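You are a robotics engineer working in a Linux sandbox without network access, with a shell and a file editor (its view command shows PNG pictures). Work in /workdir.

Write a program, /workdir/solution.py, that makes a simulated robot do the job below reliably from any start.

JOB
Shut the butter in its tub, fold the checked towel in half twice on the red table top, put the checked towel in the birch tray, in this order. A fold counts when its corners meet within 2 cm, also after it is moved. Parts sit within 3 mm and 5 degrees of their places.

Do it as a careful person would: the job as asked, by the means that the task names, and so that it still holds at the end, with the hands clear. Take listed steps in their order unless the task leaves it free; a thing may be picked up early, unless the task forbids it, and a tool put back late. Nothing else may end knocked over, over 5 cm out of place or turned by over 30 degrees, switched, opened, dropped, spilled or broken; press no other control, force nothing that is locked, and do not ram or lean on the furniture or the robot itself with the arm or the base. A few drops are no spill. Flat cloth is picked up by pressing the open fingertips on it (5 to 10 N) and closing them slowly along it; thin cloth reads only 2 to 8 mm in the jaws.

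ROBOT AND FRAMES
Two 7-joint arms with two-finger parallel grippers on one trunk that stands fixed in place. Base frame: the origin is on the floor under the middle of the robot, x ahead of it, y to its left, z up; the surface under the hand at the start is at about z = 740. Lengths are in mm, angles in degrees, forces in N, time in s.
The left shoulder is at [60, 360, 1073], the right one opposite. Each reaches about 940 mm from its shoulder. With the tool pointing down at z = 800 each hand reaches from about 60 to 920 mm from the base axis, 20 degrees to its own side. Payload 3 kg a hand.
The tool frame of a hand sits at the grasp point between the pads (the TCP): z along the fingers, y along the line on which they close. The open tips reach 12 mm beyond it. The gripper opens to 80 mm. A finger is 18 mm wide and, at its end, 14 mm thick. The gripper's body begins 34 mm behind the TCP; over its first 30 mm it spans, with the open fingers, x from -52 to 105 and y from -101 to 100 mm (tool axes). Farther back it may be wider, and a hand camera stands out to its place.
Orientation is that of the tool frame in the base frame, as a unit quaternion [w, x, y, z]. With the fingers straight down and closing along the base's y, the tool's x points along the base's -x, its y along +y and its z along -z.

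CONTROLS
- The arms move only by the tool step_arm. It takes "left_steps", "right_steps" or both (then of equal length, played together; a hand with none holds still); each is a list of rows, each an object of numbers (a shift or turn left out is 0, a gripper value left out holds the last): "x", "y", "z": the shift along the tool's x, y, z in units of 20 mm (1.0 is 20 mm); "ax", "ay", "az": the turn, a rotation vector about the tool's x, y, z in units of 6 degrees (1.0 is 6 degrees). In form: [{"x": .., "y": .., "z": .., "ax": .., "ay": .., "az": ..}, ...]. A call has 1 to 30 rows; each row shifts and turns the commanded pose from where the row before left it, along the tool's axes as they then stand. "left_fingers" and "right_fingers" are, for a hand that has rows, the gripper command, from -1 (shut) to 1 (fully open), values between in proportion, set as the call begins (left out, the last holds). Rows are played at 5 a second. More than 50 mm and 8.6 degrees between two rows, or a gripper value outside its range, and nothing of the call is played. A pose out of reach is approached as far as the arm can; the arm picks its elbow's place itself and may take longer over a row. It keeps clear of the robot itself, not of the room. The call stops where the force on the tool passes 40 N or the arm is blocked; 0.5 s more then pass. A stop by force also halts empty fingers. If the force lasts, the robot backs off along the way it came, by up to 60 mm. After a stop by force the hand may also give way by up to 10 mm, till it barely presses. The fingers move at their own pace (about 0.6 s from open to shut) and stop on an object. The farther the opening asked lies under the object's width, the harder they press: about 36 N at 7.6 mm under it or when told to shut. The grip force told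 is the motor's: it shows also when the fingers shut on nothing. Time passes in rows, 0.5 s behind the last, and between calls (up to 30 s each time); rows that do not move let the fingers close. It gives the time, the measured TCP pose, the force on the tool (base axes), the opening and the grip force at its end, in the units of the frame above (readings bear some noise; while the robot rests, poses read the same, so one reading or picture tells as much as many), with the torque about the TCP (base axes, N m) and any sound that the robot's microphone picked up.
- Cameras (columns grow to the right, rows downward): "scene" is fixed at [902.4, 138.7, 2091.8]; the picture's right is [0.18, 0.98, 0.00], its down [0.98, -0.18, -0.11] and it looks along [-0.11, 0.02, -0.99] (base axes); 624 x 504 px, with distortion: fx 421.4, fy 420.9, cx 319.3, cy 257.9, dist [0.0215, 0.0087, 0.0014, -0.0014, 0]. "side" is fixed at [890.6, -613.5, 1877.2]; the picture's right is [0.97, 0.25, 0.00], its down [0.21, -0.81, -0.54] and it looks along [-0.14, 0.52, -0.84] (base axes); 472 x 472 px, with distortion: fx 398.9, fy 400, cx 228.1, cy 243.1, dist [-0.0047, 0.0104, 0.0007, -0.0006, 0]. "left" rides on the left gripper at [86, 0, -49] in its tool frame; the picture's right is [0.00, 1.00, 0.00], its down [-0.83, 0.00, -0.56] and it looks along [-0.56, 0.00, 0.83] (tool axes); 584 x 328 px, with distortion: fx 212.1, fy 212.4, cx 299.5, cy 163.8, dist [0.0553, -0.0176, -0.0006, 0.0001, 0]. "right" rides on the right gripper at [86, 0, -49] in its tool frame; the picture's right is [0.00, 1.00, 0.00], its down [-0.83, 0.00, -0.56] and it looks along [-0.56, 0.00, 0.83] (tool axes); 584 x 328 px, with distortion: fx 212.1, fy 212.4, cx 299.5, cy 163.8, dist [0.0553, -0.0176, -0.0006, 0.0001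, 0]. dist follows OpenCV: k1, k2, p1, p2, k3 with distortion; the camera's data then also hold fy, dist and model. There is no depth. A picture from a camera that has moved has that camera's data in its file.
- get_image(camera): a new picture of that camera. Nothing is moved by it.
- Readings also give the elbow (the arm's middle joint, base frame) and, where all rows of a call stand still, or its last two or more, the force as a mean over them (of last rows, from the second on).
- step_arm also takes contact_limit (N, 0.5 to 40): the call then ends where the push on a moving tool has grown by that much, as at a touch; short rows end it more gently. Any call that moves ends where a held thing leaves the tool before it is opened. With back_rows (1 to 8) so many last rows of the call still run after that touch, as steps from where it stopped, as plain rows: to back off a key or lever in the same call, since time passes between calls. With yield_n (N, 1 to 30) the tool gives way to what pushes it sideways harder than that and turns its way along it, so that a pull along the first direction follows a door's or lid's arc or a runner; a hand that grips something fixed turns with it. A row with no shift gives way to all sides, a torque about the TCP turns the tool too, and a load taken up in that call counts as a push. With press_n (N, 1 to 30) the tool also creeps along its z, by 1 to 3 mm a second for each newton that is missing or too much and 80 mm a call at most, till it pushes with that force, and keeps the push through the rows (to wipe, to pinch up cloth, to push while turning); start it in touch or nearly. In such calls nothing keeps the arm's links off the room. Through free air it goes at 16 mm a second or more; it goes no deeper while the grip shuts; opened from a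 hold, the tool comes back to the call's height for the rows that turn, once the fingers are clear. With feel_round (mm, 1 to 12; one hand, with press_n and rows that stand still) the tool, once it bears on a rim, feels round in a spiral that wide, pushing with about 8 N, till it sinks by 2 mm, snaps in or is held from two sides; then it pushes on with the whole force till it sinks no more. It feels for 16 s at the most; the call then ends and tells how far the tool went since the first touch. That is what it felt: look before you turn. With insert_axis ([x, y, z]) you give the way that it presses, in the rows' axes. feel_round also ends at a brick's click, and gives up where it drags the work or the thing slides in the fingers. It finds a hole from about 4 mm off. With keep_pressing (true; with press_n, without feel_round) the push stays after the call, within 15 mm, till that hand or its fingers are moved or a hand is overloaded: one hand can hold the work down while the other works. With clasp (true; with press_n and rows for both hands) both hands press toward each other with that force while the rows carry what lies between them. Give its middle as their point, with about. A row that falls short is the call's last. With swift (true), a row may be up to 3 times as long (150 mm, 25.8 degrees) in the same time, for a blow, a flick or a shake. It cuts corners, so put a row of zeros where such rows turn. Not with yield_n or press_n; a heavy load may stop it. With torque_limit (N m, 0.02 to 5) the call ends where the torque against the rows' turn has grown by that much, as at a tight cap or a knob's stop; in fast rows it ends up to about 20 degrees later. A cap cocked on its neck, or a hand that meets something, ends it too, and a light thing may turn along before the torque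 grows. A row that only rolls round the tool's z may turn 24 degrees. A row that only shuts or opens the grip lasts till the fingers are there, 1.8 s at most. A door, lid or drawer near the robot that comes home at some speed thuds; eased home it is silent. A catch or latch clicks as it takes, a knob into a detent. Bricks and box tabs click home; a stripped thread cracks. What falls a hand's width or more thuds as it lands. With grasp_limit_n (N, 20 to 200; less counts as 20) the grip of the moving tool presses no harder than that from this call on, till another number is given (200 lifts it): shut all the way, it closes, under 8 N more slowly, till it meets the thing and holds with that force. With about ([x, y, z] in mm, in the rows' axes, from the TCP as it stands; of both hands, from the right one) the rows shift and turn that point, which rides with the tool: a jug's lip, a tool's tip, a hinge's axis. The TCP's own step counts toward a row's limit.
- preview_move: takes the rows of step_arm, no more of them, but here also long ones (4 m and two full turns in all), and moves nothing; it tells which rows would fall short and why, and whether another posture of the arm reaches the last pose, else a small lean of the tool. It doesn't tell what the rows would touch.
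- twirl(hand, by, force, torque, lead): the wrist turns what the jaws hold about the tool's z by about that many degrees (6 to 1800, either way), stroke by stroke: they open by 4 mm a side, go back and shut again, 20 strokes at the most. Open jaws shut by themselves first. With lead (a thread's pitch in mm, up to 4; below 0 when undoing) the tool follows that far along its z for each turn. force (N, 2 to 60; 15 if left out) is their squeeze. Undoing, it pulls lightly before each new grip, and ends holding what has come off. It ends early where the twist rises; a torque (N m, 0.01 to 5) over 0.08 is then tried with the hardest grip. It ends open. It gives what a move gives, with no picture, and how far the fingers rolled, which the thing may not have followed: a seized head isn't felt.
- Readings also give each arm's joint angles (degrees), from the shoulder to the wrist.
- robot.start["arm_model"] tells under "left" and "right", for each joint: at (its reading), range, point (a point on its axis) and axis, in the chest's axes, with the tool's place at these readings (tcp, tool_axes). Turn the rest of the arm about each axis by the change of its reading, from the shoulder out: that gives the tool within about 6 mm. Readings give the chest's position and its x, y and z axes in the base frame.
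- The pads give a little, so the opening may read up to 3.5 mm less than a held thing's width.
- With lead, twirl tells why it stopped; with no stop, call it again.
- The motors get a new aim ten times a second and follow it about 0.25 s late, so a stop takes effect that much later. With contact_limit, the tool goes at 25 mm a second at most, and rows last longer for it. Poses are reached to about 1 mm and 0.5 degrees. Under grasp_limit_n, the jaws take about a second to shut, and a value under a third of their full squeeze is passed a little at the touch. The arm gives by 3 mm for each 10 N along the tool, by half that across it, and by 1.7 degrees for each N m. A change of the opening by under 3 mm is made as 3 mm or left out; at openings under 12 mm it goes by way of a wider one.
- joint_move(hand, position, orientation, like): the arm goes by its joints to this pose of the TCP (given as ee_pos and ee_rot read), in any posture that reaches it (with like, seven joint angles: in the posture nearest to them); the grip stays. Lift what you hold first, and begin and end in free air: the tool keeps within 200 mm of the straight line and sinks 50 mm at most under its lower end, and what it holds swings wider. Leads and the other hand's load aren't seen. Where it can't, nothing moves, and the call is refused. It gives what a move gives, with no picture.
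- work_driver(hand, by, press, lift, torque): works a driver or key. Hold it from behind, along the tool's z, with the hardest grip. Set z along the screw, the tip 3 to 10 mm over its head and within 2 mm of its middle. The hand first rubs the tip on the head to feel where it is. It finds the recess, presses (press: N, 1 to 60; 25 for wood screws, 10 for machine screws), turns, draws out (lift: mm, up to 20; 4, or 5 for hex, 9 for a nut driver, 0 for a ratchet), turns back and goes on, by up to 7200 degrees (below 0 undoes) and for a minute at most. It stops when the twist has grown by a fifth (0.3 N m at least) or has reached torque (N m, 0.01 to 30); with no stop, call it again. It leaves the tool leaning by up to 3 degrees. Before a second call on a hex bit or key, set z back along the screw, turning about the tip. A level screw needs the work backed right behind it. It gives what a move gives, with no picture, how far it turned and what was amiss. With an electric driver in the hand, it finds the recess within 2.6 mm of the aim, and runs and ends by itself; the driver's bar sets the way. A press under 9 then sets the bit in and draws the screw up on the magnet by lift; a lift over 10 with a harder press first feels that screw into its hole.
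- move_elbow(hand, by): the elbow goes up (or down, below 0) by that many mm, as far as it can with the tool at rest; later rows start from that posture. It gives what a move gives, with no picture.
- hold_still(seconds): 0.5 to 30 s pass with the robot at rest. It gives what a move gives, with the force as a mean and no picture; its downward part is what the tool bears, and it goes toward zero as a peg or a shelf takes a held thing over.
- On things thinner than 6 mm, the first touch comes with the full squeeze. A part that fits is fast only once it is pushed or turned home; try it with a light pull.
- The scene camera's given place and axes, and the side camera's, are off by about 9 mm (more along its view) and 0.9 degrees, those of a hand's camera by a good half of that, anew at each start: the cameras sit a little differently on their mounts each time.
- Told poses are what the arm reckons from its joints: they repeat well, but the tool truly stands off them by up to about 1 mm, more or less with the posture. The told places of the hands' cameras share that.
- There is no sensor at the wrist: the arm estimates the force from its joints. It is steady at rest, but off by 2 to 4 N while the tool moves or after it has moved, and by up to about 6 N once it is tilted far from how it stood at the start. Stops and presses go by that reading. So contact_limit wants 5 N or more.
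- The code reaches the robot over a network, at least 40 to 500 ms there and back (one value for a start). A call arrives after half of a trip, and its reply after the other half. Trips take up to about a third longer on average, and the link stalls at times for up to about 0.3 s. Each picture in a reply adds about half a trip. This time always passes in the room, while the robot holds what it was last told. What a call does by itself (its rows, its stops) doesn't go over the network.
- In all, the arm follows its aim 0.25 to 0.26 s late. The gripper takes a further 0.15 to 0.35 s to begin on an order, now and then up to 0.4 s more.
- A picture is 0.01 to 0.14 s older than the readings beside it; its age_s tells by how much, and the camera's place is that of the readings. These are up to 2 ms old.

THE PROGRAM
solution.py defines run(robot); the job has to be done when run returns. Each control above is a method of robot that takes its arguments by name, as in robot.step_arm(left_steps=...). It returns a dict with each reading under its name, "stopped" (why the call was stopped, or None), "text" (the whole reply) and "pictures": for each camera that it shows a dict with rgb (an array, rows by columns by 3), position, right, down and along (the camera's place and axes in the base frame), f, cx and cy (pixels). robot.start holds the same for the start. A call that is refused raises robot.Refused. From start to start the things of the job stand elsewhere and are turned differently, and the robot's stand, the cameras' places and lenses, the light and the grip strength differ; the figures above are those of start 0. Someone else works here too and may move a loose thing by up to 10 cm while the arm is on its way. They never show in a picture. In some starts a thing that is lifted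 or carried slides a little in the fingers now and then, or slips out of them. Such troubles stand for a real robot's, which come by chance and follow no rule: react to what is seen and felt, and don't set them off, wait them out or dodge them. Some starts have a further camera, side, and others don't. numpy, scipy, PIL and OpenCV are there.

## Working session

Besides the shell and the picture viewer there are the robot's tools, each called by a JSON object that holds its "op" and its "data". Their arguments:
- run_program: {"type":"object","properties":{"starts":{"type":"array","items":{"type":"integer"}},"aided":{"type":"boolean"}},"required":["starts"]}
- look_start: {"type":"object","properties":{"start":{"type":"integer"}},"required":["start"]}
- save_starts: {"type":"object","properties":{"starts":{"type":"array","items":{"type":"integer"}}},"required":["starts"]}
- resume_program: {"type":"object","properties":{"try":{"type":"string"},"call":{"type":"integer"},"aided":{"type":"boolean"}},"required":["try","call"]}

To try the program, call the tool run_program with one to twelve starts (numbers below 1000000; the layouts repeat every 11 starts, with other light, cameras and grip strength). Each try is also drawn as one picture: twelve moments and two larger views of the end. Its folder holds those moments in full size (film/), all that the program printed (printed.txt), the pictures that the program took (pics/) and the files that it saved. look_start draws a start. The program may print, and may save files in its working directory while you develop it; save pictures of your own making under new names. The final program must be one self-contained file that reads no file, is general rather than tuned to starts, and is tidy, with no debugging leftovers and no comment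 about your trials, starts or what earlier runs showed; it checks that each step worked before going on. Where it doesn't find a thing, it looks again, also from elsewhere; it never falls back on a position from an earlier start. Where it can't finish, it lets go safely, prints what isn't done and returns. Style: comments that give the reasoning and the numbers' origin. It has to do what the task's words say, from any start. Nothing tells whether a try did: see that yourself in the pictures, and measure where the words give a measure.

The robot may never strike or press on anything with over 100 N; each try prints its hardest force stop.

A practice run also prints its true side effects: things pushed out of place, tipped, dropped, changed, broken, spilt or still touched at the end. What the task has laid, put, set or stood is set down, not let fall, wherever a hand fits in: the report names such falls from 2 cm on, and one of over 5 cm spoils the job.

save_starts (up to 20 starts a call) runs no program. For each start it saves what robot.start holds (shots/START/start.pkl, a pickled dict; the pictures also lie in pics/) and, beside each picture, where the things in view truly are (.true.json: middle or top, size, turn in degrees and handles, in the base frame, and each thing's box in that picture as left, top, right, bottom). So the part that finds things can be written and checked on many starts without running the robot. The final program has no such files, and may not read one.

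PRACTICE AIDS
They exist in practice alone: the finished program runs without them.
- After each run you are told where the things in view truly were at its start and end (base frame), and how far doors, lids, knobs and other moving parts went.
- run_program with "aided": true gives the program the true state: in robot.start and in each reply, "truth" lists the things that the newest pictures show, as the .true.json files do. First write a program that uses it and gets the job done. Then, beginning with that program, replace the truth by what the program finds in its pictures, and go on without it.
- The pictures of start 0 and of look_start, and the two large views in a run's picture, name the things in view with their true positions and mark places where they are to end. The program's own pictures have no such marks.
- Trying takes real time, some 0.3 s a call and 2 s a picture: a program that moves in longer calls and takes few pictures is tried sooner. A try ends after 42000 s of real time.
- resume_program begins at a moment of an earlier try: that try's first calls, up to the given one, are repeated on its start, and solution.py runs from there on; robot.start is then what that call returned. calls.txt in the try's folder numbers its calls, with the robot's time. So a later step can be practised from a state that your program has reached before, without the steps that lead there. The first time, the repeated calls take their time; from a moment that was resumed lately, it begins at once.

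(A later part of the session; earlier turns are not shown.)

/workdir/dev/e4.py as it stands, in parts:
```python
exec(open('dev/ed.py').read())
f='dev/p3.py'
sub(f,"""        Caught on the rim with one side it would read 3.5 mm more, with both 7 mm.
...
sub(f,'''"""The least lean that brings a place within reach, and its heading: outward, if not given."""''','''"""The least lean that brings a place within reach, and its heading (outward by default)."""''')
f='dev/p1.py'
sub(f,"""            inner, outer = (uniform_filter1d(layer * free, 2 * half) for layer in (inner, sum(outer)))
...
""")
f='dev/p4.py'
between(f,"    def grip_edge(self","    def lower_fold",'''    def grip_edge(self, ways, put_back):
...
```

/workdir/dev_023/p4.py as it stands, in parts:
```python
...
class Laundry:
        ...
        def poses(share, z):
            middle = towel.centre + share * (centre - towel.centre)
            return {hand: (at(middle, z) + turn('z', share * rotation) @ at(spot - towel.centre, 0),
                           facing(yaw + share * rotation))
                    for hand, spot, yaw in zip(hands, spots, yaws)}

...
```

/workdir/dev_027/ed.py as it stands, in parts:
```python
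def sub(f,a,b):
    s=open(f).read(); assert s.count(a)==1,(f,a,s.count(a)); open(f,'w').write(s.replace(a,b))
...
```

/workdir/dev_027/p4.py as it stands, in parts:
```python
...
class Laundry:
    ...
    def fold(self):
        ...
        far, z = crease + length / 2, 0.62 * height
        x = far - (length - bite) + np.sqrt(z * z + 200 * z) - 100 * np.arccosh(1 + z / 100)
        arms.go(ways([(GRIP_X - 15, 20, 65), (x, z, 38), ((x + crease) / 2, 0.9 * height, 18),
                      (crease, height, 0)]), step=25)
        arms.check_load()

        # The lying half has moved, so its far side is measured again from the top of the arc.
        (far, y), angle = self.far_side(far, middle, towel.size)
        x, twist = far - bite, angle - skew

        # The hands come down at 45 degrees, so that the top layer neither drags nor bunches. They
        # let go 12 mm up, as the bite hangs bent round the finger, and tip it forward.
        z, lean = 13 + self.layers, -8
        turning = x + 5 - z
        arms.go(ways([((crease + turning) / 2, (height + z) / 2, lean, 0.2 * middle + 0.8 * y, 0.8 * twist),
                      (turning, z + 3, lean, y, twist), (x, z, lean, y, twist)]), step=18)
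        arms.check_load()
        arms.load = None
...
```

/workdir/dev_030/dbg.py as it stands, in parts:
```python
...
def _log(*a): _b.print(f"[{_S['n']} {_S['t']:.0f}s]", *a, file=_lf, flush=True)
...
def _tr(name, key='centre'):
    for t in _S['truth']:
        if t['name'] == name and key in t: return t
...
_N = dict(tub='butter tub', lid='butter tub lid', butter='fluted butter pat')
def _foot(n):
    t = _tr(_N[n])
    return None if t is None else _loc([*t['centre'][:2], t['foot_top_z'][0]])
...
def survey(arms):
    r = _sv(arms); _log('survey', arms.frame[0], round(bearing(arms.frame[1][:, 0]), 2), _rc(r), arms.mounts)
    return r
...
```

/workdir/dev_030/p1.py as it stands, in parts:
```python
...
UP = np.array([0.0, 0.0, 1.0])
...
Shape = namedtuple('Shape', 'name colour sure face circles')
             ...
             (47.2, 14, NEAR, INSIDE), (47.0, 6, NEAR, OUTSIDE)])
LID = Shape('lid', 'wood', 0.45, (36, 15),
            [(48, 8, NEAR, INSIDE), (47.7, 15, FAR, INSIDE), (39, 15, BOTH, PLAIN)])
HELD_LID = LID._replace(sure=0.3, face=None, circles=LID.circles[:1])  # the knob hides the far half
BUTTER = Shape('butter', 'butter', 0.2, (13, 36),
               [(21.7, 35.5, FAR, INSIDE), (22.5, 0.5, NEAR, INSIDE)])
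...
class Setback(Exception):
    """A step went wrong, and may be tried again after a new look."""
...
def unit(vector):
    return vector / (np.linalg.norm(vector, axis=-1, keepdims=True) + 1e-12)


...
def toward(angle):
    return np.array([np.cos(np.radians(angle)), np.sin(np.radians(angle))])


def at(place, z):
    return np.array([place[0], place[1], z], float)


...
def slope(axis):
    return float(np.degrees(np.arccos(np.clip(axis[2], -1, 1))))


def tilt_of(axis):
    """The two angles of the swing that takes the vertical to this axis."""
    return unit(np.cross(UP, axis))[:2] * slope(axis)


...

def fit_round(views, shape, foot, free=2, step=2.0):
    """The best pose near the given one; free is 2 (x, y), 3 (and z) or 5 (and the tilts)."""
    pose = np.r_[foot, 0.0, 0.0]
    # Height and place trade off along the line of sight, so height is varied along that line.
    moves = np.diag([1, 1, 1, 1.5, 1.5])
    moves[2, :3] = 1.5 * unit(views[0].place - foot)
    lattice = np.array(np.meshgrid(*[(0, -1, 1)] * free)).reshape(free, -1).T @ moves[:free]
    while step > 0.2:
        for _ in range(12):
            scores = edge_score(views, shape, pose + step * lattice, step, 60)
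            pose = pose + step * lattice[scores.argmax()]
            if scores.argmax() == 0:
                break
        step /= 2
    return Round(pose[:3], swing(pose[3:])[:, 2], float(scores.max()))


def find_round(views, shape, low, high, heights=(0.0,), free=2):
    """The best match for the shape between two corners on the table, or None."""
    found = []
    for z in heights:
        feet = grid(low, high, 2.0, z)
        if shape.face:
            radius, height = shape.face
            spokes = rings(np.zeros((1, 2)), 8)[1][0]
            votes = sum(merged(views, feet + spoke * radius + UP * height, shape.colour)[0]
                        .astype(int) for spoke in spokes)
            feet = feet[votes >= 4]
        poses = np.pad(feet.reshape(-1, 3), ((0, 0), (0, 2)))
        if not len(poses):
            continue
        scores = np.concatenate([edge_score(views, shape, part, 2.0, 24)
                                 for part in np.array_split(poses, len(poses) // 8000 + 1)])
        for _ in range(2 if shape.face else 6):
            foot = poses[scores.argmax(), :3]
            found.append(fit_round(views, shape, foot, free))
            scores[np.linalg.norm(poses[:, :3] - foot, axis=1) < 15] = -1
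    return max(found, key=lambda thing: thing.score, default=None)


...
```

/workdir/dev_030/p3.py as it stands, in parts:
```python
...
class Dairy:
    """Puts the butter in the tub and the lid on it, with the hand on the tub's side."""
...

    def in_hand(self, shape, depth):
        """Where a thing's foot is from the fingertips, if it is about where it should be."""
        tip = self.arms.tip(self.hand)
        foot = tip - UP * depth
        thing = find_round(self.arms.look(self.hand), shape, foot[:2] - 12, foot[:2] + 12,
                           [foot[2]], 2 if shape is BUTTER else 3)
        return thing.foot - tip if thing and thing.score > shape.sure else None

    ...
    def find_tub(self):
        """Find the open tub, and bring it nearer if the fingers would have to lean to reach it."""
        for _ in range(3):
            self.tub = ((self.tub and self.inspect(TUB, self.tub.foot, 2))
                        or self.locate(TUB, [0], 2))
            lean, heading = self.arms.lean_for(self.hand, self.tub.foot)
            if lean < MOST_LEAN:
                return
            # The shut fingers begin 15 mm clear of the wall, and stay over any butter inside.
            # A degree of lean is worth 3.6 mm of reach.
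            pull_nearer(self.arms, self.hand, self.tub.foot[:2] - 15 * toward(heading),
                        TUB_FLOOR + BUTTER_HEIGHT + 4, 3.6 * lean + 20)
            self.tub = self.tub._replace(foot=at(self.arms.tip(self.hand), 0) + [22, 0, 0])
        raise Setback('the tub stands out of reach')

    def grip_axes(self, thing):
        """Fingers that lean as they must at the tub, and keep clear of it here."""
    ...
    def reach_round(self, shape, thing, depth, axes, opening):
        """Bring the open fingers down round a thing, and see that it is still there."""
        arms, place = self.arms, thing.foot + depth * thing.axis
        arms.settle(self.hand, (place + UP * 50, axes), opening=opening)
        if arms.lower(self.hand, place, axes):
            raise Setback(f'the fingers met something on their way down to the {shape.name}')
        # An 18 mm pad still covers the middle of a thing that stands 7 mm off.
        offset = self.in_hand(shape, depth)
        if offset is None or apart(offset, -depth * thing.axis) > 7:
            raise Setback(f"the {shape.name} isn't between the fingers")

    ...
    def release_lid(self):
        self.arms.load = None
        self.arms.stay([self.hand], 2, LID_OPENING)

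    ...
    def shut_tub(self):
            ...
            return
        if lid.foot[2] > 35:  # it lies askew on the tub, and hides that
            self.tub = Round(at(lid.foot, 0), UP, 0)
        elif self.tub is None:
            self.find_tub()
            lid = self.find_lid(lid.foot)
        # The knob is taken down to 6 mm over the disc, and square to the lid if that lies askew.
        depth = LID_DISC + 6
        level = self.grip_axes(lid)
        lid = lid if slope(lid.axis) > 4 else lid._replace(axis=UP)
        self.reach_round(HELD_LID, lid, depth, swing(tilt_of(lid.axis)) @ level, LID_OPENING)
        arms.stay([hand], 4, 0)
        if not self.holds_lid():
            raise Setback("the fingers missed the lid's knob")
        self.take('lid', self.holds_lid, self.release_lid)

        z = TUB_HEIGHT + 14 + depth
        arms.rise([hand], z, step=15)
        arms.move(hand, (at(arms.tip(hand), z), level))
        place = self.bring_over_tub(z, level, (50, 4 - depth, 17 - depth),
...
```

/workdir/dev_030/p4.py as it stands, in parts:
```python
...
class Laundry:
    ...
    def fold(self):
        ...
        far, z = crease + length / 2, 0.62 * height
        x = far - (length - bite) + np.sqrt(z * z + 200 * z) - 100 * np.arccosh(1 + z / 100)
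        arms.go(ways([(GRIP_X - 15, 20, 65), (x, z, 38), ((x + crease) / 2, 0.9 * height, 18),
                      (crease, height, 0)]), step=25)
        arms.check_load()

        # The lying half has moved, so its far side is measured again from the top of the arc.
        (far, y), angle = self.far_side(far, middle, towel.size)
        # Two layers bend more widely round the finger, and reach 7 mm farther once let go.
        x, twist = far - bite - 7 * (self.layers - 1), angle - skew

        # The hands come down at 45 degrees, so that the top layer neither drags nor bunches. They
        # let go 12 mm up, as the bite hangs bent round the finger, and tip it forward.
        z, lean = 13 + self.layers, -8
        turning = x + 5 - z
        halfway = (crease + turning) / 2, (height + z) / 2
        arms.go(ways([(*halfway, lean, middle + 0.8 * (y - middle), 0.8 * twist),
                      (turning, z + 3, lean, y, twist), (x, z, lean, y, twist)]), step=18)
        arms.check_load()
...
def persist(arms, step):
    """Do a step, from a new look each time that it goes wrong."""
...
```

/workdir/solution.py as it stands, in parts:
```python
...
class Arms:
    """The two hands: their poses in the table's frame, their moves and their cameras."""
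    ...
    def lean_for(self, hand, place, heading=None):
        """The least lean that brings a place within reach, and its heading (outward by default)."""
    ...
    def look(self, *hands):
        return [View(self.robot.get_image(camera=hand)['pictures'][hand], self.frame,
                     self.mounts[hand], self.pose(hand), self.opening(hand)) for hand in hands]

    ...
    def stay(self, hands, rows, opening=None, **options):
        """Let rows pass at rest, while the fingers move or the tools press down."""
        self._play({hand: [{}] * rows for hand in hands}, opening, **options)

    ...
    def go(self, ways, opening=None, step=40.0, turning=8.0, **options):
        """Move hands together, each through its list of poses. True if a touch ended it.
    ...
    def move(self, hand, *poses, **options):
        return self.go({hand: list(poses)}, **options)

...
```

```bash
cd /workdir; python3 - <<'E'
exec(open('dev/ed.py').read())
sub('dev/p4.py','''        # Two layers bend more widely round the finger, and reach 7 mm farther once let go.
        x, twist = far - bite - 7 * (self.layers - 1), angle - skew
''','''        x, twist = far - bite, angle - skew
''')
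sub('dev/p1.py',"LID = Shape('lid', 'wood', 0.45, (36, 15),","LID = Shape('lid', 'wood', 0.35, (36, 15),")
sub('dev/p1.py',"HELD_LID = LID._replace(sure=0.3, face","HELD_LID = LID._replace(sure=0.3, face")
sub('dev/p1.py','''def fit_round(views, shape, foot, free=2, step=2.0):
    """The best pose near the given one; free is 2 (x, y), 3 (and z) or 5 (and the tilts)."""
    pose = np.r_[foot, 0.0, 0.0]
''','''def fit_round(views, shape, pose, free=2, step=2.0):
    """The best pose near the given one; free is 2 (x, y), 3 (and z) or 5 (and the tilts)."""
''')
sub('dev/p1.py',"unit(views[0].place - foot)","unit(views[0].place - pose[:3])")
sub('dev/p1.py',"def find_round(views, shape, low, high, heights=(0.0,), free=2):","def find_round(views, shape, low, high, heights=(0.0,), free=2, axis=UP):")
sub('dev/p1.py','''        poses = np.pad(feet.reshape(-1, 3), ((0, 0), (0, 2)))
''','''        poses = np.pad(feet.reshape(-1, 3), ((0, 0), (0, 2))) + np.r_[0, 0, 0, tilt_of(axis)]
''')
sub('dev/p1.py','''            foot = poses[scores.argmax(), :3]
            found.append(fit_round(views, shape, foot, free))
            scores[np.linalg.norm(poses[:, :3] - foot, axis=1) < 15] = -1
''','''            pose = poses[scores.argmax()]
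            found.append(fit_round(views, shape, pose, free))
            scores[np.linalg.norm(poses - pose, axis=1) < 15] = -1
''')
sub('dev/p3.py','''    def in_hand(self, shape, depth):
        """Where a thing's foot is from the fingertips, if it is about where it should be."""
        tip = self.arms.tip(self.hand)
        foot = tip - UP * depth
        thing = find_round(self.arms.look(self.hand), shape, foot[:2] - 12, foot[:2] + 12,
                           [foot[2]], 2 if shape is BUTTER else 3)
''','''    def in_hand(self, shape, depth, axis=UP):
        """Where a thing's foot is from the fingertips, if it is about where it should be."""
        tip = self.arms.tip(self.hand)
        foot = tip - axis * depth
        thing = find_round(self.arms.look(self.hand), shape, foot[:2] - 12, foot[:2] + 12,
                           [foot[2]], 2 if shape is BUTTER else 3, axis)
''')
sub('dev/p3.py','''        offset = self.in_hand(shape, depth)
        if offset is None or apart''','''        offset = self.in_hand(shape, depth, thing.axis)
        if offset is None or apart''')
sub('dev/p3.py','''        lean, heading = self.arms.lean_for(self.hand, self.tub.foot)
        lean = max(lean, self.arms.lean_for(self.hand, thing.foot)[0])
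''','''        lean, heading = self.arms.lean_for(self.hand, self.tub.foot)
        # Taken square, a thing that tips away from the robot uses up that much of the lean.
        tipped = np.degrees(thing.axis[:2] @ toward(heading))
        lean = max(lean, self.arms.lean_for(self.hand, thing.foot)[0] + max(tipped, 0))
''')
sub('dev/p3.py','''        level = self.grip_axes(lid)
        lid = lid if slope(lid.axis) > 4 else lid._replace(axis=UP)
''','''        lid = lid if slope(lid.axis) > 4 else lid._replace(axis=UP)
        level = self.grip_axes(lid)
''')
E
cat > dev/x_askew.py <<'E'

# ---- experiment: lay the lid askew on the tub, and let the program recover
TRIES = 14
_cnt = dict(n=0)
_bo = Dairy.bring_over_tub
def _bring(self, z, axes, body, slip):
    place = _bo(self, z, axes, body, slip)
    if body[0] < 40: return place
    _log('OVER', 'lid', _foot('lid'), _tr(_N['lid'])['tilt'], 'tub', _foot('tub'))
    if _cnt['n'] >= _cnt['max']: return place
    _cnt['n'] += 1
    rng = _cnt['rng']; off = rng.uniform(3, 16) * toward(rng.uniform(0, 360))
    self.arms.move(self.hand, (place + at(off, 0), axes))
    self.release_lid(); self.arms.stay([self.hand], 3)
    _log('DROP', off)
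    raise Setback('dropped on purpose')
Dairy.bring_over_tub = _bring
def print(*a): _log('PRINT', *a)
def _run(robot):
    _cnt['rng'] = np.random.default_rng(int(abs(sum(robot.start['pictures']['left']['rgb'].astype(int).ravel()))))
    _cnt['max'] = 3
    arms = Arms(robot)
    table = persist(arms, lambda: survey(arms))
    D = Dairy(arms, table)
    try:
        persist(arms, D.put_butter_in_tub); _log('PRINT Done: put the butter')
        persist(arms, D.shut_tub); _log('PRINT Done: shut', _foot('lid'), _foot('tub'))
    except Failed as e: _log('FAILED', e)
E
cat dev/p[1-4].py dev/dbg.py dev/x_askew.py > solution.py; python3 -c "import solution"; rm -f log.txt
```

```text
(no output)
```

{"op": "run_program", "data": {"starts": [0,1,2,3,4,5,6,7,8,9,10,107], "aided": true}}

```text
start 0: the program ran to its end; ended at 397 s after 277 calls; force stops 0; side effects: none; picture: runs/031_start0/film.png
truly, at the start (base frame, mm): butter tub middle [840.0, 356.0, 770.0], turned -112.0 degrees; fluted butter pat middle [579.0, 287.0, 766.0], turned -77.0 degrees; butter tub lid middle [704.0, 378.0, 759.0], turned -96.0 degrees; checked towel middle [780.0, -5.0, 742.0], its own corners [[631.0, -233.0, 741.0], [929.0, -232.0, 741.0], [933.0, 224.0, 741.0], [625.0, 224.0, 741.0]], 98% lying open; red table top top [820.0, -55.0, 740.0], turned -90.0 degrees; birch tray top [799.0, -399.0, 745.0], turned -93.0 degrees; birch tray middle [799.0, -399.0, 754.0], turned -93.0 degrees
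truly, at the end (base frame, mm): butter tub middle [838.0, 357.0, 770.0], turned -112.0 degrees; fluted butter pat middle [837.0, 355.0, 770.0], turned -76.0 degrees; butter tub lid middle [847.0, 360.0, 816.0], turned -89.0 degrees; checked towel middle [780.0, -5.0, 742.0], its own corners [[631.0, -233.0, 741.0], [929.0, -232.0, 741.0], [933.0, 224.0, 741.0], [625.0, 224.0, 741.0]], 98% lying open; red table top top [820.0, -55.0, 740.0], turned -90.0 degrees; birch tray top [799.0, -399.0, 745.0], turned -93.0 degrees; round butter board middle [579.0, 287.0, 744.0], turned -77.0 degrees; birch tray middle [799.0, -399.0, 754.0], turned -93.0 degrees

start 1: the program ran to its end; ended at 140 s after 108 calls; force stops 0; side effects: none; picture: runs/031_start1/film.png
truly, at the start (base frame, mm): butter tub middle [860.0, 335.0, 770.0], turned -53.0 degrees; fluted butter pat middle [580.0, 341.0, 766.0], turned -80.0 degrees; butter tub lid middle [719.0, 302.0, 759.0], turned -82.0 degrees; checked towel middle [780.0, -5.0, 742.0], its own corners [[631.0, -233.0, 741.0], [929.0, -232.0, 741.0], [933.0, 224.0, 741.0], [625.0, 224.0, 741.0]], 98% lying open; red table top top [820.0, -55.0, 740.0], turned -90.0 degrees; birch tray top [810.0, -401.0, 745.0], turned -84.0 degrees; round butter board middle [580.0, 341.0, 744.0], turned -80.0 degrees
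truly, at the end (base frame, mm): butter tub middle [858.0, 335.0, 770.0], turned -53.0 degrees; fluted butter pat middle [857.0, 334.0, 770.0], turned -82.0 degrees; butter tub lid middle [858.0, 335.0, 812.0], turned -83.0 degrees; checked towel middle [780.0, -5.0, 742.0], its own corners [[631.0, -233.0, 741.0], [929.0, -232.0, 741.0], [933.0, 224.0, 741.0], [625.0, 224.0, 741.0]], 98% lying open; red table top top [820.0, -55.0, 740.0], turned -90.0 degrees; birch tray top [810.0, -401.0, 745.0], turned -84.0 degrees; round butter board middle [580.0, 341.0, 744.0], turned -80.0 degrees; birch tray middle [810.0, -401.0, 754.0], turned -84.0 degrees

start 2: the program ran to its end; ended at 165 s after 119 calls; force stops 0; side effects: none; picture: runs/031_start2/film.png
truly, at the start (base frame, mm): butter tub middle [848.0, 311.0, 770.0], turned -70.0 degrees; fluted butter pat middle [583.0, 322.0, 766.0], turned -89.0 degrees; butter tub lid middle [713.0, 372.0, 759.0], turned -81.0 degrees; checked towel middle [780.0, -5.0, 742.0], its own corners [[631.0, -233.0, 741.0], [929.0, -232.0, 741.0], [933.0, 224.0, 741.0], [625.0, 224.0, 741.0]], 98% lying open; red table top top [820.0, -55.0, 740.0], turned -90.0 degrees; birch tray top [711.0, -382.0, 745.0], turned -92.0 degrees; round butter board middle [583.0, 322.0, 744.0], turned -89.0 degrees; birch tray middle [711.0, -382.0, 754.0], turned -92.0 degrees
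truly, at the end (base frame, mm): butter tub middle [848.0, 312.0, 770.0], turned -69.0 degrees; fluted butter pat middle [847.0, 311.0, 770.0], turned -89.0 degrees; butter tub lid middle [848.0, 312.0, 812.0], turned -79.0 degrees; checked towel middle [780.0, -5.0, 742.0], its own corners [[631.0, -233.0, 741.0], [929.0, -232.0, 741.0], [933.0, 224.0, 741.0], [625.0, 224.0, 741.0]], 98% lying open; red table top top [820.0, -55.0, 740.0], turned -90.0 degrees; birch tray top [711.0, -382.0, 745.0], turned -92.0 degrees; round butter board middle [583.0, 322.0, 744.0], turned -89.0 degrees; birch tray middle [711.0, -382.0, 754.0], turned -92.0 degrees

start 3: the program ran to its end; ended at 138 s after 107 calls; force stops 0; side effects: none; picture: runs/031_start3/film.png
truly, at the start (base frame, mm): butter tub middle [850.0, 339.0, 770.0], turned -54.0 degrees; fluted butter pat middle [592.0, 304.0, 766.0], turned -72.0 degrees; butter tub lid middle [711.0, 342.0, 759.0], turned -90.0 degrees; checked towel middle [780.0, -5.0, 742.0], its own corners [[631.0, -233.0, 741.0], [929.0, -232.0, 741.0], [933.0, 224.0, 741.0], [625.0, 224.0, 741.0]], 98% lying open; red table top top [820.0, -55.0, 740.0], turned -90.0 degrees; birch tray top [765.0, -398.0, 745.0], turned -99.0 degrees; round butter board middle [592.0, 304.0, 744.0], turned -72.0 degrees; birch tray middle [765.0, -398.0, 754.0], turned -99.0 degrees
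truly, at the end (base frame, mm): butter tub middle [850.0, 340.0, 770.0], turned -55.0 degrees; fluted butter pat middle [848.0, 340.0, 770.0], turned -72.0 degrees; butter tub lid middle [850.0, 340.0, 811.0], turned -85.0 degrees; checked towel middle [780.0, -5.0, 742.0], its own corners [[631.0, -233.0, 741.0], [929.0, -232.0, 741.0], [933.0, 224.0, 741.0], [625.0, 224.0, 741.0]], 98% lying open; red table top top [820.0, -55.0, 740.0], turned -90.0 degrees; birch tray top [765.0, -398.0, 745.0], turned -99.0 degrees; round butter board middle [592.0, 304.0, 744.0], turned -72.0 degrees; birch tray middle [765.0, -398.0, 754.0], turned -99.0 degrees

start 4: the program ran to its end; ended at 381 s after 277 calls; force stops 0; side effects: none; picture: runs/031_start4/film.png
truly, at the start (base frame, mm): butter tub middle [853.0, 336.0, 770.0], turned -69.0 degrees; fluted butter pat middle [583.0, 374.0, 766.0], turned -94.0 degrees; butter tub lid middle [711.0, 365.0, 759.0], turned -83.0 degrees; checked towel middle [780.0, -5.0, 742.0], its own corners [[631.0, -233.0, 741.0], [929.0, -232.0, 741.0], [933.0, 224.0, 741.0], [625.0, 224.0, 741.0]], 98% lying open; red table top top [820.0, -55.0, 740.0], turned -90.0 degrees; birch tray top [728.0, -390.0, 745.0], turned -76.0 degrees; round butter board middle [583.0, 374.0, 744.0], turned -94.0 degrees; birch tray middle [728.0, -390.0, 754.0], turned -76.0 degrees
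truly, at the end (base frame, mm): butter tub middle [852.0, 337.0, 770.0], turned -70.0 degrees; fluted butter pat middle [852.0, 338.0, 770.0], turned -95.0 degrees; butter tub lid middle [860.0, 343.0, 816.0], turned -83.0 degrees; checked towel middle [780.0, -5.0, 742.0], its own corners [[631.0, -233.0, 741.0], [929.0, -232.0, 741.0], [933.0, 224.0, 741.0], [625.0, 224.0, 741.0]], 98% lying open; red table top top [820.0, -55.0, 740.0], turned -90.0 degrees; birch tray top [728.0, -390.0, 745.0], turned -76.0 degrees; birch tray middle [728.0, -390.0, 754.0], turned -76.0 degrees; round butter board middle [583.0, 374.0, 744.0], turned -94.0 degrees

start 5: the program ran to its end; ended at 133 s after 105 calls; force stops 0; side effects: none; picture: runs/031_start5/film.png
truly, at the start (base frame, mm): butter tub middle [843.0, 362.0, 770.0], turned -118.0 degrees; fluted butter pat middle [591.0, 373.0, 766.0], turned -88.0 degrees; butter tub lid middle [710.0, 330.0, 759.0], turned -90.0 degrees; checked towel middle [780.0, -5.0, 742.0], its own corners [[631.0, -233.0, 741.0], [929.0, -232.0, 741.0], [933.0, 224.0, 741.0], [625.0, 224.0, 741.0]], 98% lying open; red table top top [820.0, -55.0, 740.0], turned -90.0 degrees; birch tray top [699.0, -407.0, 745.0], turned -93.0 degrees; round butter board middle [591.0, 373.0, 744.0], turned -88.0 degrees; birch tray middle [699.0, -407.0, 754.0], turned -93.0 degrees
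truly, at the end (base frame, mm): butter tub middle [843.0, 362.0, 770.0], turned -119.0 degrees; fluted butter pat middle [842.0, 362.0, 770.0], turned -89.0 degrees; butter tub lid middle [843.0, 362.0, 811.0], turned -94.0 degrees; checked towel middle [780.0, -5.0, 742.0], its own corners [[631.0, -233.0, 741.0], [929.0, -232.0, 741.0], [933.0, 224.0, 741.0], [625.0, 224.0, 741.0]], 98% lying open; red table top top [820.0, -55.0, 740.0], turned -90.0 degrees; birch tray top [699.0, -407.0, 745.0], turned -93.0 degrees; round butter board middle [591.0, 373.0, 744.0], turned -88.0 degrees; birch tray middle [699.0, -407.0, 754.0], turned -93.0 degrees

start 6: the program ran to its end; ended at 170 s after 127 calls; force stops 0; side effects: none; picture: runs/031_start6/film.png
truly, at the start (base frame, mm): butter tub middle [865.0, 340.0, 770.0], turned -80.0 degrees; fluted butter pat middle [592.0, 327.0, 766.0], turned -82.0 degrees; butter tub lid middle [707.0, 294.0, 759.0], turned -96.0 degrees; checked towel middle [780.0, -5.0, 742.0], its own corners [[631.0, -233.0, 741.0], [929.0, -232.0, 741.0], [933.0, 224.0, 741.0], [625.0, 224.0, 741.0]], 98% lying open; red table top top [820.0, -55.0, 740.0], turned -90.0 degrees; birch tray top [736.0, -360.0, 745.0], turned -92.0 degrees; round butter board middle [592.0, 327.0, 744.0], turned -82.0 degrees
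truly, at the end (base frame, mm): butter tub middle [863.0, 338.0, 770.0], turned -80.0 degrees; fluted butter pat middle [862.0, 338.0, 770.0], turned -83.0 degrees; butter tub lid middle [863.0, 339.0, 812.0], turned -103.0 degrees; checked towel middle [780.0, -5.0, 742.0], its own corners [[631.0, -233.0, 741.0], [929.0, -232.0, 741.0], [933.0, 224.0, 741.0], [625.0, 224.0, 741.0]], 98% lying open; red table top top [820.0, -55.0, 740.0], turned -90.0 degrees; birch tray top [736.0, -360.0, 745.0], turned -92.0 degrees; round butter board middle [592.0, 327.0, 744.0], turned -82.0 degrees; birch tray middle [736.0, -360.0, 754.0], turned -92.0 degrees

start 7: the program ran to its end; ended at 159 s after 108 calls; force stops 0; side effects: none; picture: runs/031_start7/film.png
truly, at the start (base frame, mm): butter tub middle [840.0, 325.0, 770.0], turned -83.0 degrees; fluted butter pat middle [571.0, 274.0, 766.0], turned -89.0 degrees; butter tub lid middle [688.0, 344.0, 759.0], turned -103.0 degrees; checked towel middle [780.0, -5.0, 742.0], its own corners [[631.0, -233.0, 741.0], [929.0, -232.0, 741.0], [933.0, 224.0, 741.0], [625.0, 224.0, 741.0]], 98% lying open; red table top top [820.0, -55.0, 740.0], turned -90.0 degrees; birch tray top [740.0, -403.0, 745.0], turned -84.0 degrees; round butter board middle [571.0, 274.0, 744.0], turned -89.0 degrees
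truly, at the end (base frame, mm): butter tub middle [840.0, 324.0, 770.0], turned -83.0 degrees; fluted butter pat middle [841.0, 323.0, 770.0], turned -90.0 degrees; butter tub lid middle [840.0, 324.0, 811.0], turned -105.0 degrees; checked towel middle [780.0, -5.0, 742.0], its own corners [[631.0, -233.0, 741.0], [929.0, -232.0, 741.0], [933.0, 224.0, 741.0], [625.0, 224.0, 741.0]], 98% lying open; red table top top [820.0, -55.0, 740.0], turned -90.0 degrees; birch tray top [740.0, -403.0, 745.0], turned -84.0 degrees; round butter board middle [571.0, 274.0, 744.0], turned -89.0 degrees; birch tray middle [740.0, -403.0, 754.0], turned -84.0 degrees

start 8: the program ran to its end; ended at 550 s after 412 calls; force stops 0; side effects: none; picture: runs/031_start8/film.png
truly, at the start (base frame, mm): butter tub middle [862.0, 368.0, 770.0], turned -68.0 degrees; fluted butter pat middle [590.0, 306.0, 766.0], turned -119.0 degrees; butter tub lid middle [729.0, 362.0, 759.0], turned -79.0 degrees; checked towel middle [780.0, -5.0, 742.0], its own corners [[631.0, -233.0, 741.0], [929.0, -232.0, 741.0], [933.0, 224.0, 741.0], [625.0, 224.0, 741.0]], 98% lying open; red table top top [820.0, -55.0, 740.0], turned -90.0 degrees; birch tray top [692.0, -371.0, 745.0], turned -87.0 degrees; round butter board middle [590.0, 306.0, 744.0], turned -119.0 degrees; birch tray middle [692.0, -371.0, 754.0], turned -87.0 degrees
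truly, at the end (base frame, mm): butter tub middle [860.0, 368.0, 770.0], turned -67.0 degrees; fluted butter pat middle [860.0, 368.0, 770.0], turned -119.0 degrees; butter tub lid middle [862.0, 357.0, 817.0], turned -79.0 degrees; checked towel middle [780.0, -5.0, 742.0], its own corners [[631.0, -233.0, 741.0], [929.0, -232.0, 741.0], [933.0, 224.0, 741.0], [625.0, 224.0, 741.0]], 98% lying open; red table top top [820.0, -55.0, 740.0], turned -90.0 degrees; birch tray top [692.0, -371.0, 745.0], turned -87.0 degrees; birch tray middle [692.0, -371.0, 754.0], turned -87.0 degrees; round butter board middle [590.0, 306.0, 744.0], turned -119.0 degrees

start 9: the program ran to its end; ended at 144 s after 107 calls; force stops 0; side effects: none; picture: runs/031_start9/film.png
truly, at the start (base frame, mm): butter tub middle [830.0, 351.0, 770.0], turned -97.0 degrees; fluted butter pat middle [599.0, 314.0, 766.0], turned -98.0 degrees; butter tub lid middle [710.0, 330.0, 759.0], turned -90.0 degrees; checked towel middle [780.0, -5.0, 742.0], its own corners [[631.0, -233.0, 741.0], [929.0, -232.0, 741.0], [933.0, 224.0, 741.0], [625.0, 224.0, 741.0]], 98% lying open; red table top top [820.0, -55.0, 740.0], turned -90.0 degrees; birch tray top [769.0, -420.0, 745.0], turned -89.0 degrees
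truly, at the end (base frame, mm): butter tub middle [830.0, 350.0, 770.0], turned -96.0 degrees; fluted butter pat middle [831.0, 351.0, 770.0], turned -97.0 degrees; butter tub lid middle [831.0, 350.0, 812.0], turned -89.0 degrees; checked towel middle [780.0, -5.0, 742.0], its own corners [[631.0, -233.0, 741.0], [929.0, -232.0, 741.0], [933.0, 224.0, 741.0], [625.0, 224.0, 741.0]], 98% lying open; red table top top [820.0, -55.0, 740.0], turned -90.0 degrees; birch tray top [769.0, -420.0, 745.0], turned -89.0 degrees; round butter board middle [599.0, 314.0, 744.0], turned -98.0 degrees; birch tray middle [769.0, -420.0, 754.0], turned -89.0 degrees

start 10: the program ran to its end; ended at 264 s after 214 calls; force stops 0; side effects: none; picture: runs/031_start10/film.png
truly, at the start (base frame, mm): butter tub middle [851.0, 370.0, 770.0], turned -109.0 degrees; fluted butter pat middle [590.0, 354.0, 766.0], turned -101.0 degrees; butter tub lid middle [724.0, 372.0, 759.0], turned -87.0 degrees; checked towel middle [780.0, -5.0, 742.0], its own corners [[631.0, -233.0, 741.0], [929.0, -232.0, 741.0], [933.0, 224.0, 741.0], [625.0, 224.0, 741.0]], 98% lying open; red table top top [820.0, -55.0, 740.0], turned -90.0 degrees; birch tray top [769.0, -416.0, 745.0], turned -88.0 degrees; round butter board middle [590.0, 354.0, 744.0], turned -101.0 degrees; birch tray middle [769.0, -416.0, 754.0], turned -88.0 degrees
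truly, at the end (base frame, mm): butter tub middle [850.0, 368.0, 770.0], turned -109.0 degrees; fluted butter pat middle [848.0, 369.0, 770.0], turned -99.0 degrees; butter tub lid middle [850.0, 368.0, 811.0], turned -91.0 degrees; checked towel middle [780.0, -5.0, 742.0], its own corners [[631.0, -233.0, 741.0], [929.0, -232.0, 741.0], [933.0, 224.0, 741.0], [625.0, 224.0, 741.0]], 98% lying open; red table top top [820.0, -55.0, 740.0], turned -90.0 degrees; birch tray top [769.0, -416.0, 745.0], turned -88.0 degrees; round butter board middle [590.0, 354.0, 744.0], turned -101.0 degrees; birch tray middle [769.0, -416.0, 754.0], turned -88.0 degrees

start 107: the program ran to its end; ended at 284 s after 199 calls; force stops 0; side effects: fresh butter broken; picture: runs/031_start107/film.png
truly, at the start (base frame, mm): butter tub middle [862.0, 368.0, 770.0], turned -68.0 degrees; fluted butter pat middle [590.0, 306.0, 766.0], turned -119.0 degrees; butter tub lid middle [729.0, 362.0, 759.0], turned -79.0 degrees; checked towel middle [780.0, -5.0, 742.0], its own corners [[631.0, -233.0, 741.0], [929.0, -232.0, 741.0], [933.0, 224.0, 741.0], [625.0, 224.0, 741.0]], 98% lying open; red table top top [820.0, -55.0, 740.0], turned -90.0 degrees; birch tray top [692.0, -371.0, 745.0], turned -87.0 degrees; round butter board middle [590.0, 306.0, 744.0], turned -119.0 degrees; birch tray middle [692.0, -371.0, 754.0], turned -87.0 degrees
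truly, at the end (base frame, mm): butter tub middle [811.0, 311.0, 770.0], turned -65.0 degrees; fluted butter pat middle [810.0, 313.0, 770.0], turned -117.0 degrees; butter tub lid middle [811.0, 311.0, 812.0], turned -79.0 degrees; checked towel middle [780.0, -5.0, 742.0], its own corners [[631.0, -233.0, 741.0], [929.0, -232.0, 741.0], [933.0, 224.0, 741.0], [625.0, 224.0, 741.0]], 98% lying open; red table top top [820.0, -55.0, 740.0], turned -90.0 degrees; birch tray top [692.0, -371.0, 745.0], turned -87.0 degrees; round butter board middle [590.0, 306.0, 744.0], turned -119.0 degrees; birch tray middle [692.0, -371.0, 754.0], turned -87.0 degrees
```

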